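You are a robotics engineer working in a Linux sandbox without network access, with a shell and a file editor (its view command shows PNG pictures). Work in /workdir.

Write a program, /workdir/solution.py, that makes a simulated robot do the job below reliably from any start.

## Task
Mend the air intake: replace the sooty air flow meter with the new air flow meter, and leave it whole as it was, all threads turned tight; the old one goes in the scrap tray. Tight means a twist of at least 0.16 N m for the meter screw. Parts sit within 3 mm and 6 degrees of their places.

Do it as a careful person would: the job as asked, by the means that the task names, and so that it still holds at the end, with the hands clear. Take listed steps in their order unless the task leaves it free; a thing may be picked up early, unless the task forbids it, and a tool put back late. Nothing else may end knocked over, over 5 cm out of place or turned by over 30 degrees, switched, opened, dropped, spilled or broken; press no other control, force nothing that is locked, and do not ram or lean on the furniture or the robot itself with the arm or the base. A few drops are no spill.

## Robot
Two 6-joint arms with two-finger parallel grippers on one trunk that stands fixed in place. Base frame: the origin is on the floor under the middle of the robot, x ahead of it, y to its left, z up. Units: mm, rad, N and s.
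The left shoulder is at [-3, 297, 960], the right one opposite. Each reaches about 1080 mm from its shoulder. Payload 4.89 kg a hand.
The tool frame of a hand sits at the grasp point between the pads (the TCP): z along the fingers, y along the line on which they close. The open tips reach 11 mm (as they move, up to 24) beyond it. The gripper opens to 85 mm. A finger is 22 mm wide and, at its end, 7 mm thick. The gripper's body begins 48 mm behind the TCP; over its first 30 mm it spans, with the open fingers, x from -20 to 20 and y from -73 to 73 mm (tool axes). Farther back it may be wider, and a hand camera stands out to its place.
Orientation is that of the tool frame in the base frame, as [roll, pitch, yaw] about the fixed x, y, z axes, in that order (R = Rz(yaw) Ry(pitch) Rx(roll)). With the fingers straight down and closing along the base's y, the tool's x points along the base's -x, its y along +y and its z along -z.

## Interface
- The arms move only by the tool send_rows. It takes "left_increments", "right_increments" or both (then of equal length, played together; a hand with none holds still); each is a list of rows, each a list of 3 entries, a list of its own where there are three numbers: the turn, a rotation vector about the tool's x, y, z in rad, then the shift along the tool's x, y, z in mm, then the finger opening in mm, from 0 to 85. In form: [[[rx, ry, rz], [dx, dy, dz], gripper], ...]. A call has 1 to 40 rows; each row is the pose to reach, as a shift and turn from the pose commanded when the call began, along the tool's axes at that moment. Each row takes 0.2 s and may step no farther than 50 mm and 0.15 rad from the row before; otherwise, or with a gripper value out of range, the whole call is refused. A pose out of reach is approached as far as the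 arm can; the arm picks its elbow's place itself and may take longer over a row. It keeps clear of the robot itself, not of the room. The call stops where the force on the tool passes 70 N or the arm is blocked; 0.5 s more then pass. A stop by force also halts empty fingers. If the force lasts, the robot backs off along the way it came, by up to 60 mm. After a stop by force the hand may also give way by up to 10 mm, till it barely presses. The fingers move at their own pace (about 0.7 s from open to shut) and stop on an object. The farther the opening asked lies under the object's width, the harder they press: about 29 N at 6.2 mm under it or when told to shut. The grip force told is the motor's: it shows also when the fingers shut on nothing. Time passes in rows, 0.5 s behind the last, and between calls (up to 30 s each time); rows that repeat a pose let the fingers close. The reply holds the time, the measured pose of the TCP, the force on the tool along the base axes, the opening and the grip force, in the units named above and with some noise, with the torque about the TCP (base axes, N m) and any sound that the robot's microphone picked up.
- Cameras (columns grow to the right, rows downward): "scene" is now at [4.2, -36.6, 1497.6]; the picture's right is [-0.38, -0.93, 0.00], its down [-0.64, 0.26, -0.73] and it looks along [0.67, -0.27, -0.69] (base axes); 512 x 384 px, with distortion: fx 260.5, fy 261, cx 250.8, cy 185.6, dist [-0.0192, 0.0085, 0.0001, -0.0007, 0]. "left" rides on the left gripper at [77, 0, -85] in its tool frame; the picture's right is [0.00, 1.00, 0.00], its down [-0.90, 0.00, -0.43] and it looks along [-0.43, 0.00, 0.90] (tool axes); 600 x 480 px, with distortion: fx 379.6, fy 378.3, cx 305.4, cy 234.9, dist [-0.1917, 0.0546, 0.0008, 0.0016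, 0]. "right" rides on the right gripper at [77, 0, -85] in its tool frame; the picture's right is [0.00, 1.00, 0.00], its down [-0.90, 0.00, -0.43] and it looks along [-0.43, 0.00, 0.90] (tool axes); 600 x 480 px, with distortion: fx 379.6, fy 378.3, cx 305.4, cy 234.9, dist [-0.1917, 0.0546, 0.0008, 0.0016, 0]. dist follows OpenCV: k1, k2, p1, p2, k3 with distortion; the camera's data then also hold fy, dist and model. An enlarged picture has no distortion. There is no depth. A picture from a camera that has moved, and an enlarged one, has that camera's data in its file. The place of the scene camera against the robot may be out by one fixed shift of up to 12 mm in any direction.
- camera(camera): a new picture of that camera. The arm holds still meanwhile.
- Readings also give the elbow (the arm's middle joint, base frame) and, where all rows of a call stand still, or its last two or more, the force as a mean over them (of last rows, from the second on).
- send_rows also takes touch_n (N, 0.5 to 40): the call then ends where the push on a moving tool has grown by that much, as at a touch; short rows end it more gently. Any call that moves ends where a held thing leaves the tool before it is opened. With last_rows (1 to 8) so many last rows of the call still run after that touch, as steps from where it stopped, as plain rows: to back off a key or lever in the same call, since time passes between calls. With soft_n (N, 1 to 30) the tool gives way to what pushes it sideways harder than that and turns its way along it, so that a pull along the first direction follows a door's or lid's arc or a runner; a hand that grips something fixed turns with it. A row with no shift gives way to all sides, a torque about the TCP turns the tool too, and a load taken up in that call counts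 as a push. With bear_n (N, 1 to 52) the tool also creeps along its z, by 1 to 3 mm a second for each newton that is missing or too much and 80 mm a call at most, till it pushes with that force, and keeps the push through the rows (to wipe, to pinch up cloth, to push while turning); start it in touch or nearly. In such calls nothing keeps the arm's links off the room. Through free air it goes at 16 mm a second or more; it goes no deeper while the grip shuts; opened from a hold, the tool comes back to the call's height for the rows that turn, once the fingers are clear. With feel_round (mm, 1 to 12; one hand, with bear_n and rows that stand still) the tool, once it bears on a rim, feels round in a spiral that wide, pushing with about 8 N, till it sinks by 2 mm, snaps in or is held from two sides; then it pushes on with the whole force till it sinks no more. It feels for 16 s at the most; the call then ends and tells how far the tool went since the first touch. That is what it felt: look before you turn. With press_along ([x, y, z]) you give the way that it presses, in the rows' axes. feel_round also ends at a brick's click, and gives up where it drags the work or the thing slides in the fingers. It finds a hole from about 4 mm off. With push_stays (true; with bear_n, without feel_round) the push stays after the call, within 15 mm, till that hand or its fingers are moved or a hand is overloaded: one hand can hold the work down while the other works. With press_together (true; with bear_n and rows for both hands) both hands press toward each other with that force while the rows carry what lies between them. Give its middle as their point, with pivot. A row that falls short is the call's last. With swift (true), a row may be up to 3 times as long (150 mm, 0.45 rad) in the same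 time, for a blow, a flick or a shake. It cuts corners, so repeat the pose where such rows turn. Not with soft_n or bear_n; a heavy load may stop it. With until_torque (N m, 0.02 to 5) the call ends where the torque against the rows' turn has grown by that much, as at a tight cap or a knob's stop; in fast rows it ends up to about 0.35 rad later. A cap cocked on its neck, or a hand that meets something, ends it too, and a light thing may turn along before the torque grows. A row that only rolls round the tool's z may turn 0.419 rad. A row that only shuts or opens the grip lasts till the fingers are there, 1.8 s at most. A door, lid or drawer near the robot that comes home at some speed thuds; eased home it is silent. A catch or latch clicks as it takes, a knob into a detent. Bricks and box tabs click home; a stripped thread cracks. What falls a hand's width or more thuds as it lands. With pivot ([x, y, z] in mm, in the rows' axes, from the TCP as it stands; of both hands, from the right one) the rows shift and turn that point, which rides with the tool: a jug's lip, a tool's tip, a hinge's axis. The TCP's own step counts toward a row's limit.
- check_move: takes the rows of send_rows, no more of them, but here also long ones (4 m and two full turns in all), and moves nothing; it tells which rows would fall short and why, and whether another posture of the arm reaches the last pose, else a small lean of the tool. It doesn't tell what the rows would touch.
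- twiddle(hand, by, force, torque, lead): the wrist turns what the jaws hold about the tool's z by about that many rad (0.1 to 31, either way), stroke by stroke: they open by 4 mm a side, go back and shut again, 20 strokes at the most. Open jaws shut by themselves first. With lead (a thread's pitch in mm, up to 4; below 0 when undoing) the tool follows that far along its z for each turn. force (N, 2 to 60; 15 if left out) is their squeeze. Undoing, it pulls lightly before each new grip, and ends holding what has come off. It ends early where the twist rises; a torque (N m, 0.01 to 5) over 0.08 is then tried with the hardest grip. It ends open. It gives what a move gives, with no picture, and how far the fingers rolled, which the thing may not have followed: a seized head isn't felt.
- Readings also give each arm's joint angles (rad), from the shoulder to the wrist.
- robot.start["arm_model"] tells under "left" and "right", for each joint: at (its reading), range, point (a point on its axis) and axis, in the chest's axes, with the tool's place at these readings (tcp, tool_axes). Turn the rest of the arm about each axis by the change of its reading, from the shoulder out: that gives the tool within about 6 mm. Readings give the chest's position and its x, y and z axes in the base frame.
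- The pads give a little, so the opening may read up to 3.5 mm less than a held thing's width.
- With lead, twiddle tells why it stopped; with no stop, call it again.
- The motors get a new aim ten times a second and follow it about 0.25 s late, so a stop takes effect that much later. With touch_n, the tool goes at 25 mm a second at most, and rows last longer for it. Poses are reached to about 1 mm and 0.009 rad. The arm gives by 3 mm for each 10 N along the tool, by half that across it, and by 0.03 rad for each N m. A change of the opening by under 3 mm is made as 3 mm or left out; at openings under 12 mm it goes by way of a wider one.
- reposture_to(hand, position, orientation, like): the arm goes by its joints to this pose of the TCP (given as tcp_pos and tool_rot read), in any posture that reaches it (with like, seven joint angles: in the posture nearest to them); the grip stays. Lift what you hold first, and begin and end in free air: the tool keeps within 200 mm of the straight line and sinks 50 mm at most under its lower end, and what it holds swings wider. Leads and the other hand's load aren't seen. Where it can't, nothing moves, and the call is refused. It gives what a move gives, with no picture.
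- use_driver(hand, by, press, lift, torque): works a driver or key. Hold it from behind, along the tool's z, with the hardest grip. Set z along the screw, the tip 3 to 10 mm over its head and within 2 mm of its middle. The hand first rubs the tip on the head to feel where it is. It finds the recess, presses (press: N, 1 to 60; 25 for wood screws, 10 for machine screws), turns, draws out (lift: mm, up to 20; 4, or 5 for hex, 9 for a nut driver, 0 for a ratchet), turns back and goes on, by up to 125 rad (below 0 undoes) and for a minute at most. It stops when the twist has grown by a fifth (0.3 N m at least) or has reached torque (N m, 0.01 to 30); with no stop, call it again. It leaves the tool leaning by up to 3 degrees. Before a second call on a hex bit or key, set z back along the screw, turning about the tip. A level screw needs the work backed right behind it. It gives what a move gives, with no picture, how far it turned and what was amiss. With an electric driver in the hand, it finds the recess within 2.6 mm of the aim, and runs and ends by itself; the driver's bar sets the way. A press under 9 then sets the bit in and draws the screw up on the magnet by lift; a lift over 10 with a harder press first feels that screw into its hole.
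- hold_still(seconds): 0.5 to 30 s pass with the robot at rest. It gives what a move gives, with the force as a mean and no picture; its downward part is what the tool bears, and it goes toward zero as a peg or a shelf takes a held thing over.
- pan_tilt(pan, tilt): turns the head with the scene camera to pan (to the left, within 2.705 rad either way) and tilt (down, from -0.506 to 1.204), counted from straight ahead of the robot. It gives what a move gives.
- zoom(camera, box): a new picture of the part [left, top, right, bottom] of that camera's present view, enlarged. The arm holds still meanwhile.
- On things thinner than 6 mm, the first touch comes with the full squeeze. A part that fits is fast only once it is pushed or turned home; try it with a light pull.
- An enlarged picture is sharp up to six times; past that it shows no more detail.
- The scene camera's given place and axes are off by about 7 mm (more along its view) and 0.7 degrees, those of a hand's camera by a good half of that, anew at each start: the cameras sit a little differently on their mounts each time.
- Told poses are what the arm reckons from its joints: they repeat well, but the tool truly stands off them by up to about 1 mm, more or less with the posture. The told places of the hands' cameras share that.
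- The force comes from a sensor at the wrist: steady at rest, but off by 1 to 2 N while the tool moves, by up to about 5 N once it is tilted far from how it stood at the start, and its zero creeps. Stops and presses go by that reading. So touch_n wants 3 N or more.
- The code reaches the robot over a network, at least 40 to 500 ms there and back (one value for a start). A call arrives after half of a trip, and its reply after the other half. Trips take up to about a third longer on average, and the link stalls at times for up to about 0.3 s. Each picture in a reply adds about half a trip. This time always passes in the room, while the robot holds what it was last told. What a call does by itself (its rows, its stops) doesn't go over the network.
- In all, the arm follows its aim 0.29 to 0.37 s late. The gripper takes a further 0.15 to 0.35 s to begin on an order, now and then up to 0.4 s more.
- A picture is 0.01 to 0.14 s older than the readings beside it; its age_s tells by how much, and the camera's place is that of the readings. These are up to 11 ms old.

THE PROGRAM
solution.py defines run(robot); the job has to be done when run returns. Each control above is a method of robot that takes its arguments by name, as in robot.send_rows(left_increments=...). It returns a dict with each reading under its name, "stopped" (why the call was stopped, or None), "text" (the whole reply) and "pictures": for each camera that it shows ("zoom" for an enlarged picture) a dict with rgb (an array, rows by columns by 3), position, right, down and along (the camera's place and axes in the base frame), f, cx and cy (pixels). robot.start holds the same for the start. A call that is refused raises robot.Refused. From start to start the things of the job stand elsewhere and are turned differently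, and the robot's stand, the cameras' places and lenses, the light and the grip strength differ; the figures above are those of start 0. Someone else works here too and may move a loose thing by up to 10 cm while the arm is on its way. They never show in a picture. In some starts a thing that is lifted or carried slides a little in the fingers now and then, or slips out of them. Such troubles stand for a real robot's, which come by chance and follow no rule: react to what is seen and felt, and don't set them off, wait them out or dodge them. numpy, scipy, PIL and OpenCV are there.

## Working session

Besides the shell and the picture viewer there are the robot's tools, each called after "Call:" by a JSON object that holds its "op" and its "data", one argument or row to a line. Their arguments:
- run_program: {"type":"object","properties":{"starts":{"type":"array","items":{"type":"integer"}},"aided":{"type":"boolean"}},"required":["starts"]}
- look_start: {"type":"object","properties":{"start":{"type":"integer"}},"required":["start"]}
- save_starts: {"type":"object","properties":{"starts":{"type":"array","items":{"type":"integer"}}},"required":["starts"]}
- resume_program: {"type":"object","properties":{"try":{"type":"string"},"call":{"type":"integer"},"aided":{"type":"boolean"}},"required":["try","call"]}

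Start 0 reads:
clock: 0.0
left_tcp_pos: [560.5, 15.5, 1059.9]
left_tool_rot: [-3.142, 0.0, -3.142]
left_contact_force: [0.0, 0.0, 0.0]
left_moment: [0.0, 0.0, 0.0]
left_width: 85.2
left_finger_force: 0.0
left_joint angles: [0.469, 0.34, 0.0, 1.381, 1.721, 1.571, 0.469]
left_elbow: [182.9, 350.0, 1360.9]
right_tcp_pos: [518.1, -451.9, 1025.1]
right_tool_rot: [3.142, 0.0, 3.142]
right_contact_force: [0.0, 0.0, 0.0]
right_moment: [0.0, 0.0, 0.0]
right_width: 85.2
right_finger_force: 0.0
right_joint angles: [-0.365, -0.084, 0.0, 1.957, 1.873, 1.571, -0.367]
right_elbow: [29.9, -400.8, 1383.7]
chest position: [-0.1, 0.0, 960.0]
chest axes: [[1.0, 0.0, 0.0], [0.0, 1.0, 0.0], [0.0, 0.0, 1.0]]
head pan, tilt: [-0.386, 0.756]
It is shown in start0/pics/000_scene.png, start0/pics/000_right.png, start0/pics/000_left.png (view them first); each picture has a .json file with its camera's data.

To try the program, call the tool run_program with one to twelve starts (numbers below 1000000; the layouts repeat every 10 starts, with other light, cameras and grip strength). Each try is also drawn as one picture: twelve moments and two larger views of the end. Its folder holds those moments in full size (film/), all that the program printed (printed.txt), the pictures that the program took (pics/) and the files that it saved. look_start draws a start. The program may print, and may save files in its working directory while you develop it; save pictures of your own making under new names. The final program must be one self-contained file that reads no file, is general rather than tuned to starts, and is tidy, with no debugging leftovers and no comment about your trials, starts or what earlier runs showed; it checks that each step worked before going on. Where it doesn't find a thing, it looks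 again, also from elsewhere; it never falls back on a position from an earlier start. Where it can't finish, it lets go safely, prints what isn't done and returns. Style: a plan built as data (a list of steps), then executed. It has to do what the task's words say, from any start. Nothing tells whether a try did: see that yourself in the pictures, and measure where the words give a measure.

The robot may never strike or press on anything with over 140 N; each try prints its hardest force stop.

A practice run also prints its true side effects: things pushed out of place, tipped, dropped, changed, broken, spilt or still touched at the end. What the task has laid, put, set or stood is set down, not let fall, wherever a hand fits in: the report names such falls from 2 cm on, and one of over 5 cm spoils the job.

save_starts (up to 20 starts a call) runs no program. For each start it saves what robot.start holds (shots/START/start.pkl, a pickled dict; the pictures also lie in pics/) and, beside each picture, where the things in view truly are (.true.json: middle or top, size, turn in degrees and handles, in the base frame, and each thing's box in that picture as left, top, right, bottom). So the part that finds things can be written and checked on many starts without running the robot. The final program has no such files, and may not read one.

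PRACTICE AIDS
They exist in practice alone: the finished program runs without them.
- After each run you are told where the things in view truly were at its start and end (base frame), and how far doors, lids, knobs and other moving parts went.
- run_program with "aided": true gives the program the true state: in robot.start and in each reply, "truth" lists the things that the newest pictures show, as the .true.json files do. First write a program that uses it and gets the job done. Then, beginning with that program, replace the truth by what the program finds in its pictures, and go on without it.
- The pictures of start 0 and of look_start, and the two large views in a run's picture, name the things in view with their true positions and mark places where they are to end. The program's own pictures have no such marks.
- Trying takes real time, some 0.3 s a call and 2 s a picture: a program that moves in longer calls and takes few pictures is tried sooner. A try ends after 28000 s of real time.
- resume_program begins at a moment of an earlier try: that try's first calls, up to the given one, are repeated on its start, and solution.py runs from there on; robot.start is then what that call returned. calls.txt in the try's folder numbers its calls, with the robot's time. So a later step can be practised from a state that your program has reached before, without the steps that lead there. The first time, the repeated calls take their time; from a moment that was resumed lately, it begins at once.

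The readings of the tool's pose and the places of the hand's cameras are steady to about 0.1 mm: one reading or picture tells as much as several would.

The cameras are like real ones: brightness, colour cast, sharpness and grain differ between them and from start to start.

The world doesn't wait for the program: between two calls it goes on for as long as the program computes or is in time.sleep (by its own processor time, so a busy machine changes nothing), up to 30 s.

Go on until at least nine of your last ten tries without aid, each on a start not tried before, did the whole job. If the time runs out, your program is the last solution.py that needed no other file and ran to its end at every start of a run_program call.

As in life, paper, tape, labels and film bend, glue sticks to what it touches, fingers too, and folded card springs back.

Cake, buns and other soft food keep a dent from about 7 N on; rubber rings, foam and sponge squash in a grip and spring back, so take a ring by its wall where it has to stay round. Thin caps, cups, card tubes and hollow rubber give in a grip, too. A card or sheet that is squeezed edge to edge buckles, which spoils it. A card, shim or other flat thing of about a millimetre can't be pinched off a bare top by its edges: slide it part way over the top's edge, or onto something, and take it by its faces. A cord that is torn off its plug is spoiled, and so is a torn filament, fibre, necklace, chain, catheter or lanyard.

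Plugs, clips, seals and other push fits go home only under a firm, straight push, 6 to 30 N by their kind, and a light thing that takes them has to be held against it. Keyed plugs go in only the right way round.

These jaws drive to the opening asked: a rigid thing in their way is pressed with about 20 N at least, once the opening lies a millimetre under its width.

```bash
cd /workdir; ls -laR . | head -60; cat start0/pics/*.json; nproc; free -g; python3 -V
```

```text
.:
total 16
drwxr-xr-x  4 agent agent 4096 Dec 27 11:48 .
drwxr-xr-x 22 root  root  4096 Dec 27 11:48 ..
drwxr-xr-x  2 agent agent 4096 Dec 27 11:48 pics
drwxr-xr-x  3 agent agent 4096 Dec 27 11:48 start0

./pics:
total 8
drwxr-xr-x 2 agent agent 4096 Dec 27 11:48 .
drwxr-xr-x 4 agent agent 4096 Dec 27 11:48 ..

./start0:
total 12
drwxr-xr-x 3 agent agent 4096 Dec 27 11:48 .
drwxr-xr-x 4 agent agent 4096 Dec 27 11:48 ..
drwxr-xr-x 2 agent agent 4096 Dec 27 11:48 pics

./start0/pics:
total 1092
drwxr-xr-x 2 agent agent   4096 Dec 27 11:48 .
drwxr-xr-x 3 agent agent   4096 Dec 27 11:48 ..
-rw-r--r-- 1 agent agent    272 Jan  1  1970 000_left.json
-rw-r--r-- 1 agent agent 411436 Jan  1  1970 000_left.png
-rw-r--r-- 1 agent agent    274 Jan  1  1970 000_right.json
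-rw-r--r-- 1 agent agent 432640 Jan  1  1970 000_right.png
-rw-r--r-- 1 agent agent    272 Jan  1  1970 000_scene.json
-rw-r--r-- 1 agent agent 245999 Jan  1  1970 000_scene.png
{"position": [482.7, 15.5, 1144.8], "right": [-0.0005, 1.0, -0.0004], "down": [0.9031, 0.0006, 0.4296], "along": [0.4296, -0.0001, -0.9031], "f": 379.6, "cx": 305.4, "cy": 234.9, "fy": 378.3, "dist": [-0.1917, 0.0546, 0.0008, 0.0016, 0], "model": "radial", "age_s": 0.019}{"position": [441.1, -451.5, 1110.1], "right": [-0.0006, 1.0, -0.0006], "down": [0.9026, 0.0008, 0.4305], "along": [0.4305, -0.0003, -0.9026], "f": 379.6, "cx": 305.4, "cy": 234.9, "fy": 378.3, "dist": [-0.1917, 0.0546, 0.0008, 0.0016, 0], "model": "radial", "age_s": 0.014}{"position": [4.2, -36.6, 1497.6], "right": [-0.3761, -0.9266, 0.0], "down": [-0.6357, 0.258, -0.7276], "along": [0.6742, -0.2736, -0.686], "f": 260.5, "cx": 250.8, "cy": 185.6, "fy": 261.0, "dist": [-0.0192, 0.0085, 0.0001, -0.0007, 0], "model": "radial", "age_s": 0.029}2
               total        used        free      shared  buff/cache   available
Mem:               3           0           3           0           0           3
Swap:              0           0           0
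Python 3.13.15
```

View /workdir/start0/pics/000_scene.png

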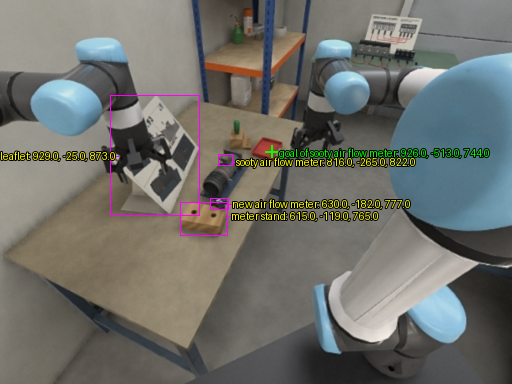

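View /workdir/start0/pics/000_right.png

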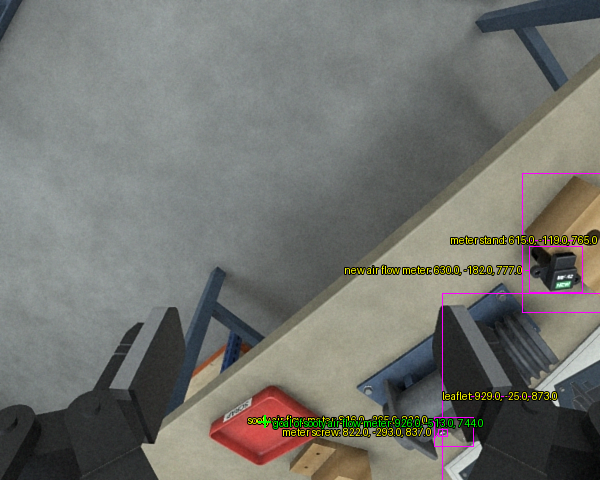

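View /workdir/start0/pics/000_left.png

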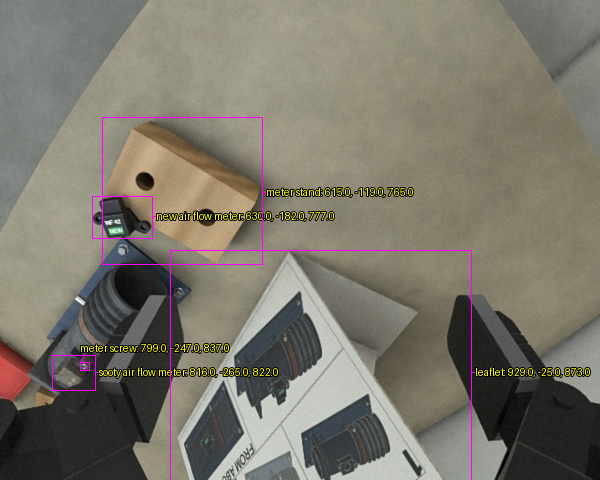

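Call:
{"op": "save_starts", "data": {
  "starts": [0,1,2,3,4,5,6,7,8,9,10,11,12,13,14,15,16,17,18,19]
}}

```text
shots/0: start.pkl, pics/000_scene.true.json, pics/000_right.true.json, pics/000_left.true.json
shots/1: start.pkl, pics/000_scene.true.json, pics/000_right.true.json, pics/000_left.true.json
shots/2: start.pkl, pics/000_scene.true.json, pics/000_right.true.json, pics/000_left.true.json
shots/3: start.pkl, pics/000_scene.true.json, pics/000_right.true.json, pics/000_left.true.json
shots/4: start.pkl, pics/000_scene.true.json, pics/000_right.true.json, pics/000_left.true.json
shots/5: start.pkl, pics/000_scene.true.json, pics/000_right.true.json, pics/000_left.true.json
shots/6: start.pkl, pics/000_scene.true.json, pics/000_right.true.json, pics/000_left.true.json
shots/7: start.pkl, pics/000_scene.true.json, pics/000_right.true.json, pics/000_left.true.json
shots/8: start.pkl, pics/000_scene.true.json, pics/000_right.true.json, pics/000_left.true.json
shots/9: start.pkl, pics/000_scene.true.json, pics/000_right.true.json, pics/000_left.true.json
shots/10: start.pkl, pics/000_scene.true.json, pics/000_right.true.json, pics/000_left.true.json
shots/11: start.pkl, pics/000_scene.true.json, pics/000_right.true.json, pics/000_left.true.json
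shots/12: start.pkl, pics/000_scene.true.json, pics/000_right.true.json, pics/000_left.true.json
shots/13: start.pkl, pics/000_scene.true.json, pics/000_right.true.json, pics/000_left.true.json
shots/14: start.pkl, pics/000_scene.true.json, pics/000_right.true.json, pics/000_left.true.json
shots/15: start.pkl, pics/000_scene.true.json, pics/000_right.true.json, pics/000_left.true.json
shots/16: start.pkl, pics/000_scene.true.json, pics/000_right.true.json, pics/000_left.true.json
shots/17: start.pkl, pics/000_scene.true.json, pics/000_right.true.json, pics/000_left.true.json
shots/18: start.pkl, pics/000_scene.true.json, pics/000_right.true.json, pics/000_left.true.json
shots/19: start.pkl, pics/000_scene.true.json, pics/000_right.true.json, pics/000_left.true.json
```

Call:
{"op": "look_start", "data": {
  "start": 1
}}

```text
clock: 0.0
left_tcp_pos: [555.8, 73.8, 1047.4]
left_tool_rot: [-3.141, 0.0, -3.141]
left_contact_force: [0.0, 0.0, 0.0]
left_moment: [0.0, 0.0, 0.0]
left_width: 85.3
left_finger_force: 0.1
left_joint angles: [0.386, 0.253, 0.0, 1.529, 1.782, 1.571, 0.387]
left_elbow: [155.9, 373.0, 1371.9]
right_tcp_pos: [539.1, -485.6, 1079.7]
right_tool_rot: [3.141, 0.0, -3.141]
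right_contact_force: [0.0, 0.0, 0.0]
right_moment: [0.0, 0.0, 0.0]
right_width: 85.3
right_finger_force: 0.1
right_joint angles: [-0.417, -0.052, 0.0, 1.784, 1.733, 1.571, -0.417]
right_elbow: [42.0, -404.8, 1383.8]
chest position: [0.0, 0.2, 959.9]
chest axes: [[1.0, -0.0002, 0.0], [0.0002, 1.0, 0.0], [0.0, 0.0, 1.0]]
head pan, tilt: [-0.367, 0.702]
pictures: runs/002_start1/pics/000_scene.png, runs/002_start1/pics/000_right.png, runs/002_start1/pics/000_left.png
```

```bash
cd /workdir; cat shots/0/pics/000_scene.true.json; echo; cat shots/0/pics/000_left.true.json; echo; cat shots/0/pics/000_right.true.json; echo; python3 -c "
import pickle
d=pickle.load(open('shots/0/start.pkl','rb'))
for k,v in d.items():
    if k=='pictures':
        for c,p in v.items(): print(c,{a:(b if a!='rgb' else b.shape) for a,b in p.items()})
    else: print(k,':',v)
"; pip list 2>/dev/null
```

```text
{"time_s": 0.0, "things": [{"name": "new air flow meter", "centre": [630.0, -182.0, 777.0], "size": [62.0, 45.0, 62.0], "yaw": 97.0, "tilt": 3, "foot_top_z": [744.0, 810.0], "box": [210, 198, 228, 209]}, {"name": "meter screw", "centre": [799.0, -247.0, 837.0], "size": [9.0, 9.0, 15.0], "yaw": -45.0, "tilt": 0, "foot_top_z": [830.0, 845.0]}, {"name": "meter screw", "centre": [822.0, -293.0, 837.0], "size": [9.0, 9.0, 15.0], "yaw": -45.0, "tilt": 0, "foot_top_z": [830.0, 845.0]}, {"name": "sooty air flow meter", "centre": [816.0, -265.0, 822.0], "size": [62.0, 45.0, 62.0], "yaw": -45.0, "tilt": 0, "foot_top_z": [791.0, 853.0], "box": [218, 154, 232, 165]}, {"name": "scrap tray", "top": [926.0, -513.0, 744.0], "size": [134.0, 104.0], "yaw": -47.0}, {"name": "meter stand", "centre": [615.0, -119.0, 765.0], "size": [84.0, 140.0, 50.0], "yaw": -34.0, "tilt": 0, "foot_top_z": [740.0, 790.0], "box":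 [180, 202, 227, 235]}, {"name": "leaflet", "centre": [929.0, -25.0, 873.0], "size": [420.0, 193.0, 265.0], "yaw": -29.0, "tilt": 0, "foot_top_z": [740.0, 1005.0], "box": [110, 95, 199, 215]}]}
{"time_s": 0.0, "things": [{"name": "new air flow meter", "centre": [630.0, -182.0, 777.0], "size": [62.0, 45.0, 62.0], "yaw": 97.0, "tilt": 3, "foot_top_z": [744.0, 810.0], "box": [92, 196, 152, 238]}, {"name": "meter screw", "centre": [799.0, -247.0, 837.0], "size": [9.0, 9.0, 15.0], "yaw": -45.0, "tilt": 0, "foot_top_z": [830.0, 845.0], "box": [80, 362, 89, 370]}, {"name": "meter screw", "centre": [822.0, -293.0, 837.0], "size": [9.0, 9.0, 15.0], "yaw": -45.0, "tilt": 0, "foot_top_z": [830.0, 845.0]}, {"name": "sooty air flow meter", "centre": [816.0, -265.0, 822.0], "size": [62.0, 45.0, 62.0], "yaw": -45.0, "tilt": 0, "foot_top_z": [791.0, 853.0], "box": [52, 355, 95, 390]}, {"name": "scrap tray", "top": [926.0, -513.0, 744.0], "size": [134.0, 104.0], "yaw": -47.0}, {"name": "meter stand", "centre": [615.0, -119.0, 765.0], "size": [84.0, 140.0, 50.0], "yaw": -34.0, "tilt": 0, "foot_top_z": [740.0, 790.0], "box": [102, 117, 262, 264]}, {"name": "leaflet", "centre": [929.0, -25.0, 873.0], "size": [420.0, 193.0, 265.0], "yaw": -29.0, "tilt": 0, "foot_top_z": [740.0, 1005.0], "box": [170, 250, 471, 499]}]}
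{"time_s": 0.0, "things": [{"name": "new air flow meter", "centre": [630.0, -182.0, 777.0], "size": [62.0, 45.0, 62.0], "yaw": 97.0, "tilt": 3, "foot_top_z": [744.0, 810.0], "box": [529, 246, 582, 292]}, {"name": "meter screw", "centre": [799.0, -247.0, 837.0], "size": [9.0, 9.0, 15.0], "yaw": -45.0, "tilt": 0, "foot_top_z": [830.0, 845.0]}, {"name": "meter screw", "centre": [822.0, -293.0, 837.0], "size": [9.0, 9.0, 15.0], "yaw": -45.0, "tilt": 0, "foot_top_z": [830.0, 845.0], "box": [438, 429, 447, 436]}, {"name": "sooty air flow meter", "centre": [816.0, -265.0, 822.0], "size": [62.0, 45.0, 62.0], "yaw": -45.0, "tilt": 0, "foot_top_z": [791.0, 853.0], "box": [434, 417, 473, 446]}, {"name": "scrap tray", "top": [926.0, -513.0, 744.0], "size": [134.0, 104.0], "yaw": -47.0}, {"name": "meter stand", "centre": [615.0, -119.0, 765.0], "size": [84.0, 140.0, 50.0], "yaw": -34.0, "tilt": 0, "foot_top_z": [740.0, 790.0], "box": [522, 173, 630, 312]}, {"name": "leaflet", "centre": [929.0, -25.0, 873.0], "size": [420.0, 193.0, 265.0], "yaw": -29.0, "tilt": 0, "foot_top_z": [740.0, 1005.0], "box": [442, 293, 630, 499]}]}
stopped : None
text : clock: 0.0
left_tcp_pos: [560.5, 15.5, 1059.9]
left_tool_rot: [-3.142, 0.0, -3.142]
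left_contact_force: [0.0, 0.0, 0.0]
left_moment: [0.0, 0.0, 0.0]
left_width: 85.2
left_finger_force: 0.0
left_joint angles: [0.469, 0.34, 0.0, 1.381, 1.721, 1.571, 0.469]
left_elbow: [182.9, 350.0, 1360.9]
right_tcp_pos: [518.1, -451.9, 1025.1]
right_tool_rot: [3.142, 0.0, 3.142]
right_contact_force: [0.0, 0.0, 0.0]
right_moment: [0.0, 0.0, 0.0]
right_width: 85.2
right_finger_force: 0.0
right_joint angles: [-0.365, -0.084, 0.0, 1.957, 1.873, 1.571, -0.367]
right_elbow: [29.9, -400.8, 1383.7]
chest position: [-0.1, 0.0, 960.0]
chest axes: [[1.0, 0.0, 0.0], [0.0, 1.0, 0.0], [0.0, 0.0, 1.0]]
head pan, tilt: [-0.386, 0.756]
clock : 0.0
left_tcp_pos : [560.5, 15.5, 1059.9]
left_tool_rot : [-3.142, 0.0, -3.142]
left_contact_force : [0.0, 0.0, 0.0]
left_moment : [0.0, 0.0, 0.0]
left_width : 85.2
left_finger_force : 0.0
left_joint angles : [0.469, 0.34, 0.0, 1.381, 1.721, 1.571, 0.469]
left_elbow : [182.9, 350.0, 1360.9]
right_tcp_pos : [518.1, -451.9, 1025.1]
right_tool_rot : [3.142, 0.0, 3.142]
right_contact_force : [0.0, 0.0, 0.0]
right_moment : [0.0, 0.0, 0.0]
right_width : 85.2
right_finger_force : 0.0
right_joint angles : [-0.365, -0.084, 0.0, 1.957, 1.873, 1.571, -0.367]
right_elbow : [29.9, -400.8, 1383.7]
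chest position : [-0.1, 0.0, 960.0]
chest axes : [[1.0, 0.0, 0.0], [0.0, 1.0, 0.0], [0.0, 0.0, 1.0]]
head pan, tilt : [-0.386, 0.756]
scene {'position': array([   4.2,  -36.6, 1497.6]), 'right': array([-0.3761, -0.9266,  0.    ]), 'down': array([-0.6357,  0.258 , -0.7276]), 'along': array([ 0.6742, -0.2736, -0.686 ]), 'f': 260.5, 'cx': 250.8, 'cy': 185.6, 'fy': 261.0, 'dist': array([-0.0192,  0.0085,  0.0001, -0.0007,  0.    ]), 'model': 'radial', 'age_s': 0.029, 'rgb': (384, 512, 3)}
right {'position': array([ 441.1, -451.5, 1110.1]), 'right': array([-6.e-04,  1.e+00, -6.e-04]), 'down': array([9.026e-01, 8.000e-04, 4.305e-01]), 'along': array([ 4.305e-01, -3.000e-04, -9.026e-01]), 'f': 379.6, 'cx': 305.4, 'cy': 234.9, 'fy': 378.3, 'dist': array([-0.1917,  0.0546,  0.0008,  0.0016,  0.    ]), 'model': 'radial', 'age_s': 0.014, 'rgb': (480, 600, 3)}
left {'position': array([ 482.7,   15.5, 1144.8]), 'right': array([-5.e-04,  1.e+00, -4.e-04]), 'down': array([9.031e-01, 6.000e-04, 4.296e-01]), 'along': array([ 4.296e-01, -1.000e-04, -9.031e-01]), 'f': 379.6, 'cx': 305.4, 'cy': 234.9, 'fy': 378.3, 'dist': array([-0.1917,  0.0546,  0.0008,  0.0016,  0.    ]), 'model': 'radial', 'age_s': 0.019, 'rgb': (480, 600, 3)}
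arm_model : {'left': {'at': [0.47019, 0.34016, 0.0, 1.38073, 1.72089, 1.5708, 0.47037], 'range': [[-2.96706, 2.96706], [-1.65806, 1.95477], [0.0, 0.0], [0.03491, 2.86234], [-1.15192, 4.76475], [-2.96706, 2.96706], [-3.05433, 3.05433]], 'point': [[60.0, 420.0, 0.0], [-2.5, 297.0, 0.0], [-2.5, 297.0, 0.0], [183.3, 349.5, 400.6], [528.8, 173.9, 342.0], [471.3, 60.7, 342.0], [560.4, 15.4, 242.0]], 'axis': [[0.0, 0.0, -1.0], [0.453, 0.8915, 0.0], [0.0, 0.0, 0.0], [0.453, 0.8915, 0.0], [-0.453, -0.8915, 0.0], [0.8915, -0.453, -0.0002], [0.0002, 0.0, 1.0]], 'slides': [False, False, False, False, False, False, False], 'tcp': [560.4, 15.4, 99.9], 'tool_axes': [[-1.0, -0.0001, 0.0002], [-0.0001, 1.0, 0.0], [-0.0002, 0.0, -1.0]]}, 'right': {'at': [-0.36547, -0.08325, 0.0, 1.95582, 1.87309, 1.5708, -0.36582], 'range': [[-2.96706, 2.96706], [-1.65806, 1.95477], [0.0, 0.0], [0.03491, 2.86234], [-1.15192, 4.76475], [-2.96706, 2.96706], [-3.05433, 3.05433]], 'point': [[60.0, -420.0, 0.0], [109.3, -291.1, 0.0], [109.3, -291.1, 0.0], [29.5, -400.8, 423.5], [379.1, -534.6, 307.0], [424.5, -416.0, 307.0], [517.9, -451.7, 207.1]], 'axis': [[0.0, 0.0, 1.0], [0.3574, 0.934, 0.0], [0.0, 0.0, 0.0], [0.3574, 0.934, 0.0], [-0.3574, -0.934, 0.0], [-0.934, 0.3574, -0.0005], [0.0005, -0.0002, -1.0]], 'slides': [False, False, False, False, False, False, False], 'tcp': [518.0, -451.8, 65.0], 'tool_axes': [[-1.0, -0.0004, -0.0005], [-0.0004, 1.0, -0.0002], [0.0005, -0.0002, -1.0]]}}
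```

```bash
cd /workdir; python3 -c "
from PIL import Image
ims=[Image.open(f'shots/{i}/pics/000_scene.png') for i in range(10)]
W=Image.new('RGB',(512*4,384*3))
for i,m in enumerate(ims): W.paste(m,((i%4)*512,(i//4)*384))
W.save('pics/scenes.png')
"
```

```text
(no output)
```

View /workdir/pics/scenes.png

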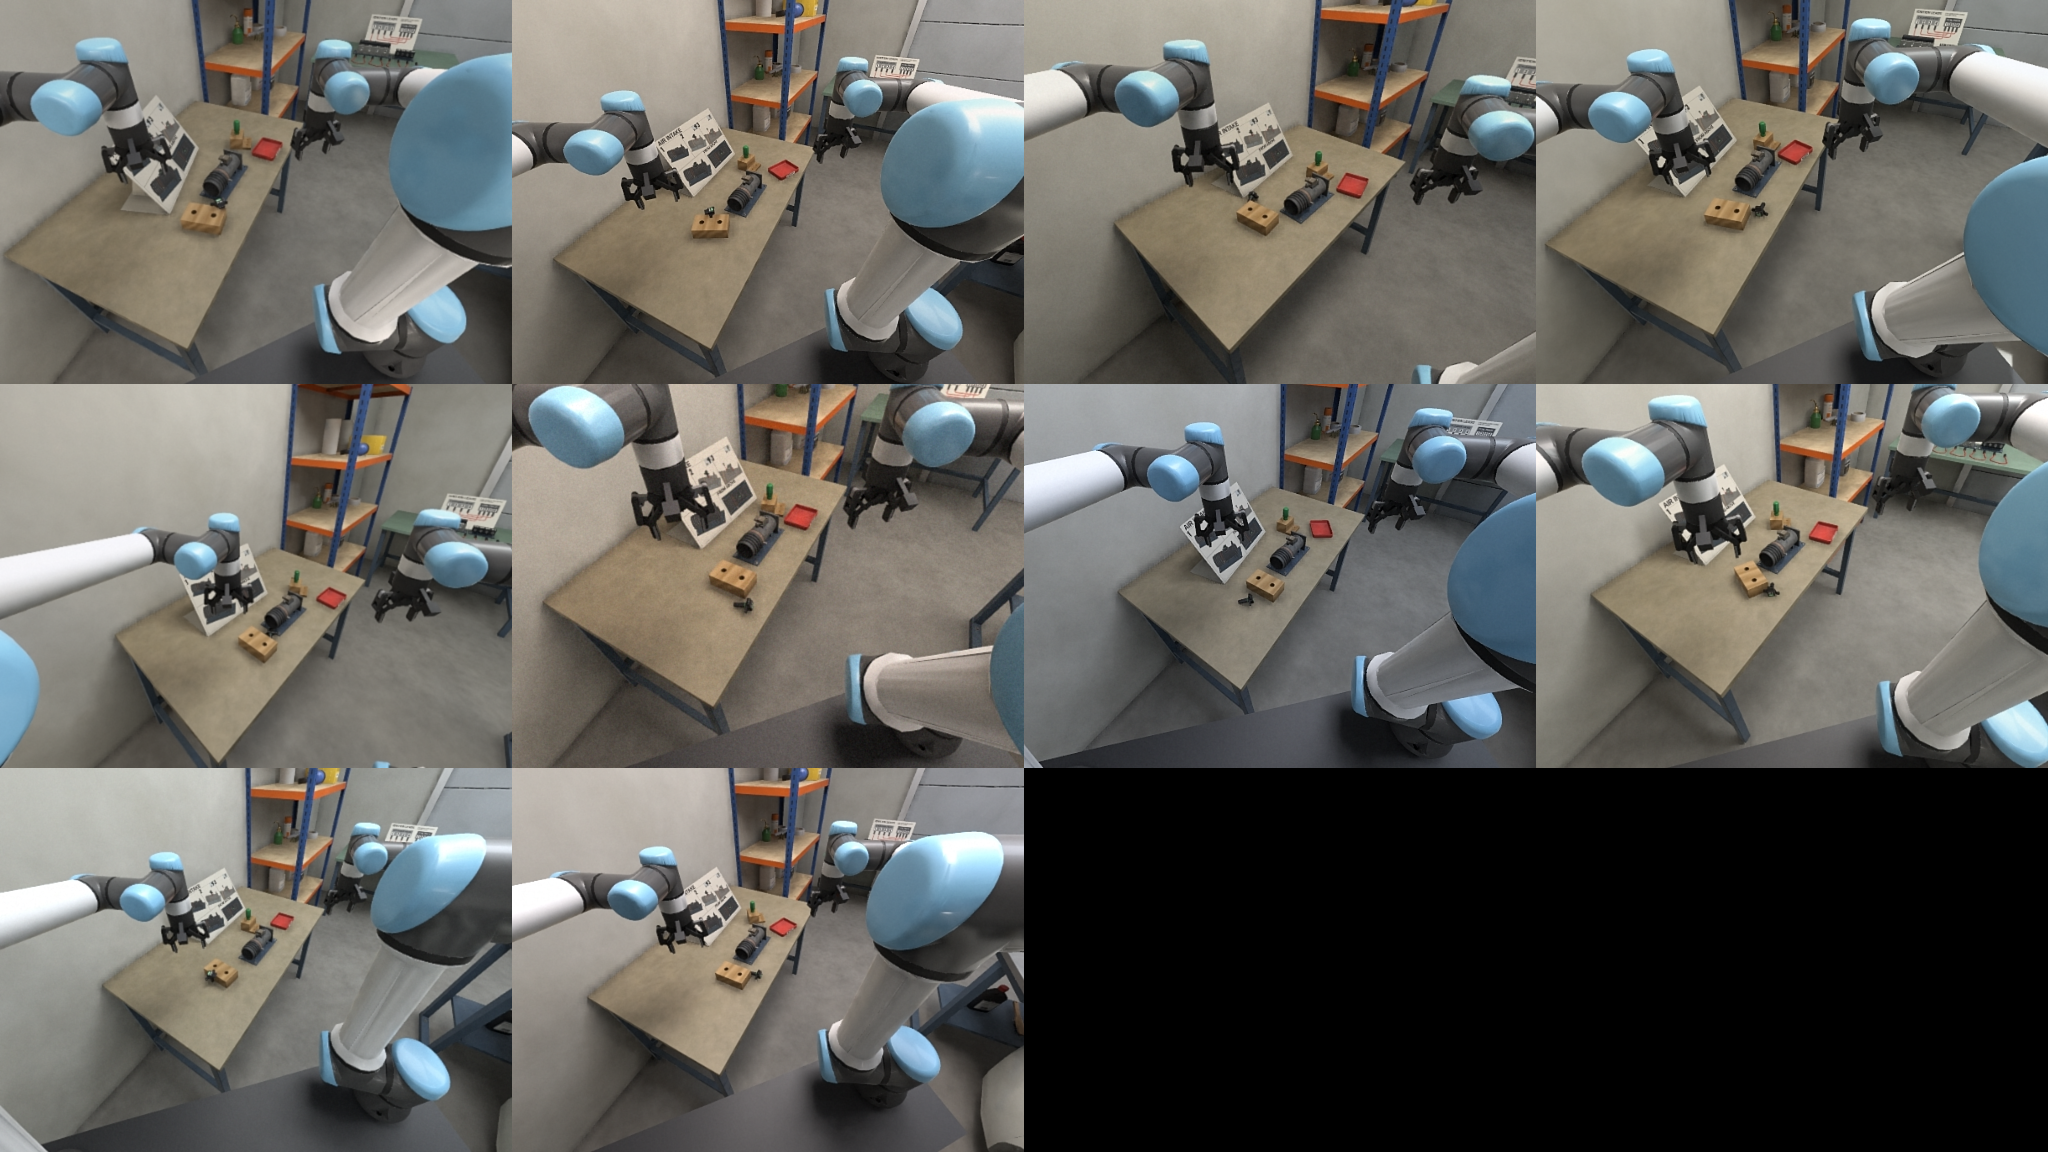

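```bash
cd /workdir; python3 -c "
import json,pickle
for i in range(20):
    print('--',i)
    seen={}
    for c in ['scene','left','right']:
        for t in json.load(open(f'shots/{i}/pics/000_{c}.true.json'))['things']:
            t.pop('box',None)
            seen[json.dumps(t)]=t
    for t in seen.values(): print('  ',*[f'{v}' for k,v in t.items()])
    d=pickle.load(open(f'shots/{i}/start.pkl','rb'))
    print('  ',d['left_tcp_pos'],d['right_tcp_pos'],d['chest position'],[ (c,p['f'],p['rgb'].shape) for c,p in d['pictures'].items()])
"
```

```text
-- 0
   new air flow meter [630.0, -182.0, 777.0] [62.0, 45.0, 62.0] 97.0 3 [744.0, 810.0]
   meter screw [799.0, -247.0, 837.0] [9.0, 9.0, 15.0] -45.0 0 [830.0, 845.0]
   meter screw [822.0, -293.0, 837.0] [9.0, 9.0, 15.0] -45.0 0 [830.0, 845.0]
   sooty air flow meter [816.0, -265.0, 822.0] [62.0, 45.0, 62.0] -45.0 0 [791.0, 853.0]
   scrap tray [926.0, -513.0, 744.0] [134.0, 104.0] -47.0
   meter stand [615.0, -119.0, 765.0] [84.0, 140.0, 50.0] -34.0 0 [740.0, 790.0]
   leaflet [929.0, -25.0, 873.0] [420.0, 193.0, 265.0] -29.0 0 [740.0, 1005.0]
   [560.5, 15.5, 1059.9] [518.1, -451.9, 1025.1] [-0.1, 0.0, 960.0] [('scene', 260.5, (384, 512, 3)), ('right', 379.6, (480, 600, 3)), ('left', 379.6, (480, 600, 3))]
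-- 1
   new air flow meter [713.0, -68.0, 776.0] [62.0, 45.0, 62.0] -2.0 4 [743.0, 810.0]
   meter screw [799.0, -248.0, 837.0] [9.0, 9.0, 15.0] -45.0 0 [830.0, 845.0]
   sooty air flow meter [816.0, -265.0, 822.0] [62.0, 45.0, 62.0] -45.0 0 [791.0, 853.0]
   scrap tray [931.0, -511.0, 744.0] [134.0, 104.0] -71.0
   meter stand [663.0, -60.0, 765.0] [84.0, 140.0, 50.0] -20.0 0 [740.0, 790.0]
   [555.8, 73.8, 1047.4] [539.1, -485.6, 1079.7] [0.0, 0.2, 959.9] [('scene', 233.9, (384, 512, 3)), ('right', 379.6, (480, 600, 3)), ('left', 379.6, (480, 600, 3))]
-- 2
   new air flow meter [893.0, 51.0, 755.0] [62.0, 45.0, 62.0] -134.0 66 [709.0, 802.0]
   sooty air flow meter [887.0, -194.0, 822.0] [62.0, 45.0, 62.0] -45.0 0 [791.0, 853.0]
   scrap tray [966.0, -405.0, 744.0] [134.0, 104.0] -33.0
   meter stand [772.0, 24.0, 765.0] [84.0, 140.0, 50.0] -38.0 0 [740.0, 790.0]
   [546.7, 124.4, 1110.6] [518.8, -441.2, 1045.0] [0.0, 0.0, 960.0] [('scene', 270.2, (384, 512, 3)), ('right', 379.6, (480, 600, 3)), ('left', 379.6, (480, 600, 3))]
-- 3
   new air flow meter [646.0, -178.0, 757.0] [62.0, 45.0, 62.0] -123.0 81 [727.0, 787.0]
   meter screw [834.0, -212.0, 837.0] [9.0, 9.0, 15.0] -45.0 0 [830.0, 845.0]
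   meter screw [858.0, -258.0, 837.0] [9.0, 9.0, 15.0] -45.0 0 [830.0, 845.0]
   sooty air flow meter [851.0, -230.0, 822.0] [62.0, 45.0, 62.0] -45.0 0 [791.0, 853.0]
   scrap tray [923.0, -430.0, 744.0] [134.0, 104.0] -59.0
   meter stand [653.0, -57.0, 765.0] [84.0, 140.0, 50.0] -34.0 0 [740.0, 790.0]
   [560.3, 18.0, 1047.5] [465.9, -388.9, 1082.4] [-0.0, 0.2, 960.0] [('scene', 267.4, (384, 512, 3)), ('right', 379.6, (480, 600, 3)), ('left', 379.6, (480, 600, 3))]
-- 4
   new air flow meter [706.0, -135.0, 757.0] [62.0, 45.0, 62.0] 83.0 81 [727.0, 787.0]
   meter screw [858.0, -258.0, 837.0] [9.0, 9.0, 15.0] -45.0 0 [830.0, 845.0]
   sooty air flow meter [851.0, -230.0, 822.0] [62.0, 45.0, 62.0] -45.0 0 [791.0, 853.0]
   scrap tray [953.0, -499.0, 744.0] [134.0, 104.0] -49.0
   meter stand [661.0, -74.0, 765.0] [84.0, 140.0, 50.0] -45.0 0 [740.0, 790.0]
   leaflet [947.0, 54.0, 873.0] [420.0, 193.0, 265.0] -46.0 0 [740.0, 1005.0]
   [559.3, 24.5, 1040.7] [467.1, -440.1, 1068.8] [0.0, 0.0, 959.9] [('scene', 226.4, (384, 512, 3)), ('right', 379.6, (480, 600, 3)), ('left', 379.6, (480, 600, 3))]
-- 5
   new air flow meter [517.0, -116.0, 757.0] [62.0, 45.0, 62.0] -26.0 81 [727.0, 787.0]
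   meter screw [799.0, -248.0, 837.0] [9.0, 9.0, 15.0] -45.0 0 [830.0, 845.0]
   meter screw [822.0, -294.0, 837.0] [9.0, 9.0, 15.0] -45.0 0 [830.0, 845.0]
   sooty air flow meter [816.0, -265.0, 822.0] [62.0, 45.0, 62.0] -45.0 0 [791.0, 853.0]
   scrap tray [902.0, -478.0, 744.0] [134.0, 104.0] -45.0
   meter stand [626.0, -110.0, 765.0] [84.0, 140.0, 50.0] -45.0 0 [740.0, 790.0]
   [474.2, 5.7, 1123.8] [427.9, -420.3, 1088.5] [-0.0, -0.0, 960.0] [('scene', 273.3, (384, 512, 3)), ('right', 379.6, (480, 600, 3)), ('left', 379.6, (480, 600, 3))]
-- 6
   new air flow meter [571.0, -18.0, 757.0] [62.0, 45.0, 62.0] -1.0 81 [727.0, 787.0]
   meter screw [799.0, -248.0, 837.0] [9.0, 9.0, 15.0] -45.0 0 [830.0, 845.0]
   meter screw [822.0, -294.0, 837.0] [9.0, 9.0, 15.0] -45.0 0 [830.0, 845.0]
   sooty air flow meter [816.0, -265.0, 822.0] [62.0, 45.0, 62.0] -45.0 0 [791.0, 853.0]
   scrap tray [985.0, -486.0, 744.0] [134.0, 104.0] -10.0
   meter stand [626.0, -110.0, 765.0] [84.0, 140.0, 50.0] -45.0 0 [740.0, 790.0]
   leaflet [911.0, 22.0, 873.0] [420.0, 193.0, 265.0] -35.0 0 [740.0, 1005.0]
   [560.3, 12.3, 1074.0] [506.4, -475.5, 1091.1] [0.2, -0.1, 960.0] [('scene', 222.1, (384, 512, 3)), ('right', 379.6, (480, 600, 3)), ('left', 379.6, (480, 600, 3))]
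-- 7
   new air flow meter [667.0, -105.0, 757.0] [62.0, 45.0, 62.0] -103.0 81 [727.0, 787.0]
   meter screw [870.0, -177.0, 837.0] [9.0, 9.0, 15.0] -45.0 0 [830.0, 845.0]
   sooty air flow meter [887.0, -195.0, 822.0] [62.0, 45.0, 62.0] -45.0 0 [791.0, 853.0]
   scrap tray [973.0, -417.0, 744.0] [134.0, 104.0] -37.0
   meter stand [726.0, -33.0, 765.0] [84.0, 140.0, 50.0] -72.0 0 [740.0, 790.0]
   [472.9, 35.9, 1112.5] [552.5, -449.7, 1121.3] [-0.2, -0.1, 960.0] [('scene', 252.1, (384, 512, 3)), ('right', 379.6, (480, 600, 3)), ('left', 379.6, (480, 600, 3))]
-- 8
   new air flow meter [627.0, 10.0, 776.0] [62.0, 45.0, 62.0] 152.0 5 [742.0, 811.0]
   meter screw [799.0, -248.0, 837.0] [9.0, 9.0, 15.0] -45.0 0 [830.0, 845.0]
   sooty air flow meter [816.0, -265.0, 822.0] [62.0, 45.0, 62.0] -45.0 0 [791.0, 853.0]
   scrap tray [1005.0, -469.0, 744.0] [134.0, 104.0] -43.0
   meter stand [655.0, -33.0, 765.0] [84.0, 140.0, 50.0] -50.0 0 [740.0, 790.0]
   [557.0, 60.8, 1033.7] [603.1, -532.1, 1060.5] [0.1, 0.0, 960.2] [('scene', 203.9, (384, 512, 3)), ('right', 379.6, (480, 600, 3)), ('left', 379.6, (480, 600, 3))]
-- 9
   new air flow meter [609.0, -209.0, 757.0] [62.0, 45.0, 62.0] -41.0 81 [727.0, 787.0]
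   meter screw [799.0, -248.0, 837.0] [9.0, 9.0, 15.0] -45.0 0 [830.0, 845.0]
   sooty air flow meter [816.0, -265.0, 822.0] [62.0, 45.0, 62.0] -45.0 0 [791.0, 853.0]
   scrap tray [906.0, -483.0, 744.0] [134.0, 104.0] -63.0
   meter stand [626.0, -110.0, 765.0] [84.0, 140.0, 50.0] -45.0 0 [740.0, 790.0]
   [559.9, 33.0, 1040.0] [570.4, -485.8, 1060.0] [0.1, -0.0, 960.0] [('scene', 203.6, (384, 512, 3)), ('right', 379.6, (480, 600, 3)), ('left', 379.6, (480, 600, 3))]
-- 10
   new air flow meter [630.0, -183.0, 777.0] [62.0, 45.0, 62.0] 97.0 3 [744.0, 810.0]
   meter screw [799.0, -248.0, 837.0] [9.0, 9.0, 15.0] -45.0 0 [830.0, 845.0]
   sooty air flow meter [816.0, -265.0, 822.0] [62.0, 45.0, 62.0] -45.0 0 [791.0, 853.0]
   scrap tray [926.0, -513.0, 744.0] [134.0, 104.0] -47.0
   meter stand [615.0, -119.0, 765.0] [84.0, 140.0, 50.0] -34.0 0 [740.0, 790.0]
   leaflet [929.0, -25.0, 873.0] [420.0, 193.0, 265.0] -29.0 0 [740.0, 1005.0]
   [559.9, 30.2, 1034.6] [553.3, -460.2, 1063.5] [0.1, 0.1, 960.1] [('scene', 214.3, (384, 512, 3)), ('right', 379.6, (480, 600, 3)), ('left', 379.6, (480, 600, 3))]
-- 11
   new air flow meter [713.0, -68.0, 776.0] [62.0, 45.0, 62.0] -2.0 4 [743.0, 810.0]
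   meter screw [799.0, -248.0, 837.0] [9.0, 9.0, 15.0] -45.0 0 [830.0, 845.0]
   sooty air flow meter [816.0, -265.0, 822.0] [62.0, 45.0, 62.0] -45.0 0 [791.0, 853.0]
   scrap tray [931.0, -511.0, 744.0] [134.0, 104.0] -71.0
   meter stand [663.0, -60.0, 765.0] [84.0, 140.0, 50.0] -20.0 0 [740.0, 790.0]
   [558.3, 55.6, 1042.5] [578.4, -543.6, 1121.6] [0.1, -0.0, 960.0] [('scene', 237.8, (384, 512, 3)), ('right', 379.6, (480, 600, 3)), ('left', 379.6, (480, 600, 3))]
-- 12
   new air flow meter [893.0, 50.0, 755.0] [62.0, 45.0, 62.0] -134.0 66 [709.0, 802.0]
   meter screw [870.0, -177.0, 837.0] [9.0, 9.0, 15.0] -45.0 0 [830.0, 845.0]
   sooty air flow meter [887.0, -195.0, 822.0] [62.0, 45.0, 62.0] -45.0 0 [791.0, 853.0]
   scrap tray [966.0, -405.0, 744.0] [134.0, 104.0] -33.0
   meter stand [772.0, 24.0, 765.0] [84.0, 140.0, 50.0] -38.0 0 [740.0, 790.0]
   scrap tray [966.0, -405.0, 752.0] [140.0, 110.0, 25.0] -33.0 0 [740.0, 765.0]
   [547.7, 119.5, 1091.0] [657.7, -450.5, 1035.2] [0.1, -0.0, 960.0] [('scene', 231.7, (384, 512, 3)), ('right', 379.6, (480, 600, 3)), ('left', 379.6, (480, 600, 3))]
-- 13
   new air flow meter [646.0, -178.0, 757.0] [62.0, 45.0, 62.0] -123.0 81 [727.0, 787.0]
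   meter screw [834.0, -212.0, 837.0] [9.0, 9.0, 15.0] -45.0 0 [830.0, 845.0]
   sooty air flow meter [851.0, -230.0, 822.0] [62.0, 45.0, 62.0] -45.0 0 [791.0, 853.0]
   scrap tray [923.0, -430.0, 744.0] [134.0, 104.0] -59.0
   meter stand [653.0, -57.0, 765.0] [84.0, 140.0, 50.0] -34.0 0 [740.0, 790.0]
   [473.8, 7.6, 1100.4] [612.5, -481.2, 1109.3] [0.1, -0.0, 959.9] [('scene', 261.2, (384, 512, 3)), ('right', 379.6, (480, 600, 3)), ('left', 379.6, (480, 600, 3))]
-- 14
   new air flow meter [706.0, -135.0, 757.0] [62.0, 45.0, 62.0] 83.0 81 [727.0, 787.0]
   meter screw [834.0, -212.0, 837.0] [9.0, 9.0, 15.0] -45.0 0 [830.0, 845.0]
   meter screw [858.0, -258.0, 837.0] [9.0, 9.0, 15.0] -45.0 0 [830.0, 845.0]
   sooty air flow meter [851.0, -230.0, 822.0] [62.0, 45.0, 62.0] -45.0 0 [791.0, 853.0]
   scrap tray [953.0, -499.0, 744.0] [134.0, 104.0] -49.0
   meter stand [661.0, -74.0, 765.0] [84.0, 140.0, 50.0] -45.0 0 [740.0, 790.0]
   [551.7, 98.3, 1056.0] [547.6, -442.1, 1126.5] [0.1, 0.0, 960.1] [('scene', 251.3, (384, 512, 3)), ('right', 379.6, (480, 600, 3)), ('left', 379.6, (480, 600, 3))]
-- 15
   new air flow meter [517.0, -116.0, 757.0] [62.0, 45.0, 62.0] -26.0 81 [727.0, 787.0]
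   meter screw [799.0, -248.0, 837.0] [9.0, 9.0, 15.0] -45.0 0 [830.0, 845.0]
   meter screw [822.0, -294.0, 837.0] [9.0, 9.0, 15.0] -45.0 0 [830.0, 845.0]
   sooty air flow meter [816.0, -265.0, 822.0] [62.0, 45.0, 62.0] -45.0 0 [791.0, 853.0]
   scrap tray [902.0, -478.0, 744.0] [134.0, 104.0] -45.0
   meter stand [626.0, -110.0, 765.0] [84.0, 140.0, 50.0] -45.0 0 [740.0, 790.0]
   [560.4, -15.2, 1027.1] [572.8, -563.9, 1067.7] [0.2, 0.0, 960.0] [('scene', 207.6, (384, 512, 3)), ('right', 379.6, (480, 600, 3)), ('left', 379.6, (480, 600, 3))]
-- 16
   new air flow meter [571.0, -18.0, 757.0] [62.0, 45.0, 62.0] -1.0 81 [727.0, 787.0]
   meter screw [799.0, -248.0, 837.0] [9.0, 9.0, 15.0] -45.0 0 [830.0, 845.0]
   meter screw [822.0, -294.0, 837.0] [9.0, 9.0, 15.0] -45.0 0 [830.0, 845.0]
   sooty air flow meter [816.0, -265.0, 822.0] [62.0, 45.0, 62.0] -45.0 0 [791.0, 853.0]
   scrap tray [985.0, -486.0, 744.0] [134.0, 104.0] -10.0
   meter stand [626.0, -110.0, 765.0] [84.0, 140.0, 50.0] -45.0 0 [740.0, 790.0]
   leaflet [911.0, 22.0, 873.0] [420.0, 193.0, 265.0] -35.0 0 [740.0, 1005.0]
   [557.2, 59.3, 1029.9] [505.3, -470.8, 1113.5] [0.2, -0.0, 959.9] [('scene', 244.1, (384, 512, 3)), ('right', 379.6, (480, 600, 3)), ('left', 379.6, (480, 600, 3))]
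-- 17
   new air flow meter [667.0, -105.0, 757.0] [62.0, 45.0, 62.0] -103.0 81 [727.0, 787.0]
   sooty air flow meter [887.0, -195.0, 822.0] [62.0, 45.0, 62.0] -45.0 0 [791.0, 853.0]
   scrap tray [973.0, -417.0, 744.0] [134.0, 104.0] -37.0
   meter stand [726.0, -33.0, 765.0] [84.0, 140.0, 50.0] -72.0 0 [740.0, 790.0]
   [555.2, 77.8, 1034.4] [583.0, -516.6, 1030.4] [0.2, 0.0, 959.9] [('scene', 217.2, (384, 512, 3)), ('right', 379.6, (480, 600, 3)), ('left', 379.6, (480, 600, 3))]
-- 18
   new air flow meter [627.0, 10.0, 776.0] [62.0, 45.0, 62.0] 152.0 5 [742.0, 811.0]
   meter screw [799.0, -248.0, 837.0] [9.0, 9.0, 15.0] -45.0 0 [830.0, 845.0]
   meter screw [822.0, -294.0, 837.0] [9.0, 9.0, 15.0] -45.0 0 [830.0, 845.0]
   sooty air flow meter [816.0, -265.0, 822.0] [62.0, 45.0, 62.0] -45.0 0 [791.0, 853.0]
   scrap tray [1005.0, -469.0, 744.0] [134.0, 104.0] -43.0
   meter stand [655.0, -33.0, 765.0] [84.0, 140.0, 50.0] -50.0 0 [740.0, 790.0]
   [557.7, 57.3, 1073.0] [602.1, -537.4, 1114.8] [0.0, -0.0, 960.0] [('scene', 236.0, (384, 512, 3)), ('right', 379.6, (480, 600, 3)), ('left', 379.6, (480, 600, 3))]
-- 19
   new air flow meter [609.0, -209.0, 757.0] [62.0, 45.0, 62.0] -41.0 81 [727.0, 787.0]
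   meter screw [799.0, -248.0, 837.0] [9.0, 9.0, 15.0] -45.0 0 [830.0, 845.0]
   meter screw [822.0, -294.0, 837.0] [9.0, 9.0, 15.0] -45.0 0 [830.0, 845.0]
   sooty air flow meter [816.0, -265.0, 822.0] [62.0, 45.0, 62.0] -45.0 0 [791.0, 853.0]
   scrap tray [906.0, -483.0, 744.0] [134.0, 104.0] -63.0
   meter stand [626.0, -110.0, 765.0] [84.0, 140.0, 50.0] -45.0 0 [740.0, 790.0]
   scrap tray [906.0, -483.0, 752.0] [140.0, 110.0, 25.0] -63.0 0 [740.0, 765.0]
   [560.4, -13.2, 1077.7] [589.4, -464.0, 1043.5] [-0.1, -0.1, 959.9] [('scene', 222.2, (384, 512, 3)), ('right', 379.6, (480, 600, 3)), ('left', 379.6, (480, 600, 3))]
```

```bash
mkdir -p /workdir/dev && cd /workdir/dev && cat > base.py <<'EOF'
import numpy as np, cv2, pickle
from scipy.spatial.transform import Rotation as Rot

def unit(v):
    v = np.asarray(v, float); return v / np.linalg.norm(v)
def rz(a): return Rot.from_rotvec([0, 0, a]).as_matrix()
def down(yaw):
    """fingers down, camera side (tool x) towards yaw"""
    return rz(yaw) @ np.diag([1., -1., -1.])
CAM_P = np.array([77., 0, -85]); CAM_A = unit([-0.4296, 0, 0.9031])

class Arm:
    def __init__(s, robot, side):
        s.robot, s.side = robot, side
        s.take(robot.start); s.open = min(85., s.width)
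    def take(s, r):
        s.r = r
        s.p = np.array(r[s.side + '_tcp_pos'], float)
        s.R = Rot.from_euler('xyz', r[s.side + '_tool_rot']).as_matrix()
        s.f = np.array(r[s.side + '_contact_force'], float)
        s.width = r[s.side + '_width']
        s.q = np.array(r[s.side + '_joint angles'])
        return r
    def rows(s, rows, **kw):
        return s.take(s.robot.send_rows(**{s.side + '_increments': rows}, **kw))
    def move(s, p=None, R=None, w=None, step=40., turn=0.14, hold=0, **kw):
        p = s.p if p is None else np.asarray(p, float); R = s.R if R is None else R
        if w is not None: s.open = float(w)
        while True:
            d = s.R.T @ (p - s.p); rv = Rot.from_matrix(s.R.T @ R).as_rotvec()
            n = max(1, int(np.ceil(max(np.linalg.norm(d) / step, np.linalg.norm(rv) / turn))))
            m = min(n, 40 - hold)
            rows = [[(rv * k / n).tolist(), (d * k / n).tolist(), s.open] for k in range(1, m + 1)]
            r = s.rows(rows + [rows[-1]] * hold, **kw)
            if m == n or r['stopped']: return r
    def look_pose(s, target, dist, yaw, pitch=0.):
        """camera looks at target from dist; pitch = angle of view from straight down"""
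        R = down(yaw) @ Rot.from_rotvec([0, np.arctan2(0.4296, 0.9031) - pitch, 0]).as_matrix()
        c = np.asarray(target, float) - dist * (R @ CAM_A)
        return c - R @ CAM_P, R
    def pic(s):
        return s.robot.camera(camera=s.side)['pictures'][s.side]
    def zoom(s, box):
        return s.robot.zoom(camera=s.side, box=[float(b) for b in box])['pictures']['zoom']
def truth(r, name):
    return [t for t in r['truth'] if t['name'] == name]
EOF
cat > e1.py <<'EOF'
def run(robot):
    print(robot.start.get('truth'))
    L, R = Arm(robot, 'left'), Arm(robot, 'right')
    p, Rm = R.look_pose([816, -265, 840], 300, np.radians(225))
    r = R.move(p, Rm); print(r['text']); print(r.keys()); print(r.get('truth'))
    R.pic()
    z = R.zoom([200, 150, 400, 310]); print({k: (v if k != 'rgb' else v.shape) for k, v in z.items()})
    p, Rm = R.look_pose([960, -380, 800], 330, np.radians(225))
    r = R.move(p, Rm); print(r['text']);print(r.get('truth'))
    R.pic()
    p, Rm = R.look_pose([929, -25, 873], 450, np.radians(240), pitch=np.radians(55))
    r = R.move(p, Rm); print(r['text'])
    R.pic()
    R.zoom([100, 80, 350, 280]); R.zoom([280, 80, 530, 280]); R.zoom([100, 200, 350, 400]); R.zoom([280, 200, 530, 400])
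EOF
cat base.py e1.py > ../solution.py
```

```text
(no output)
```

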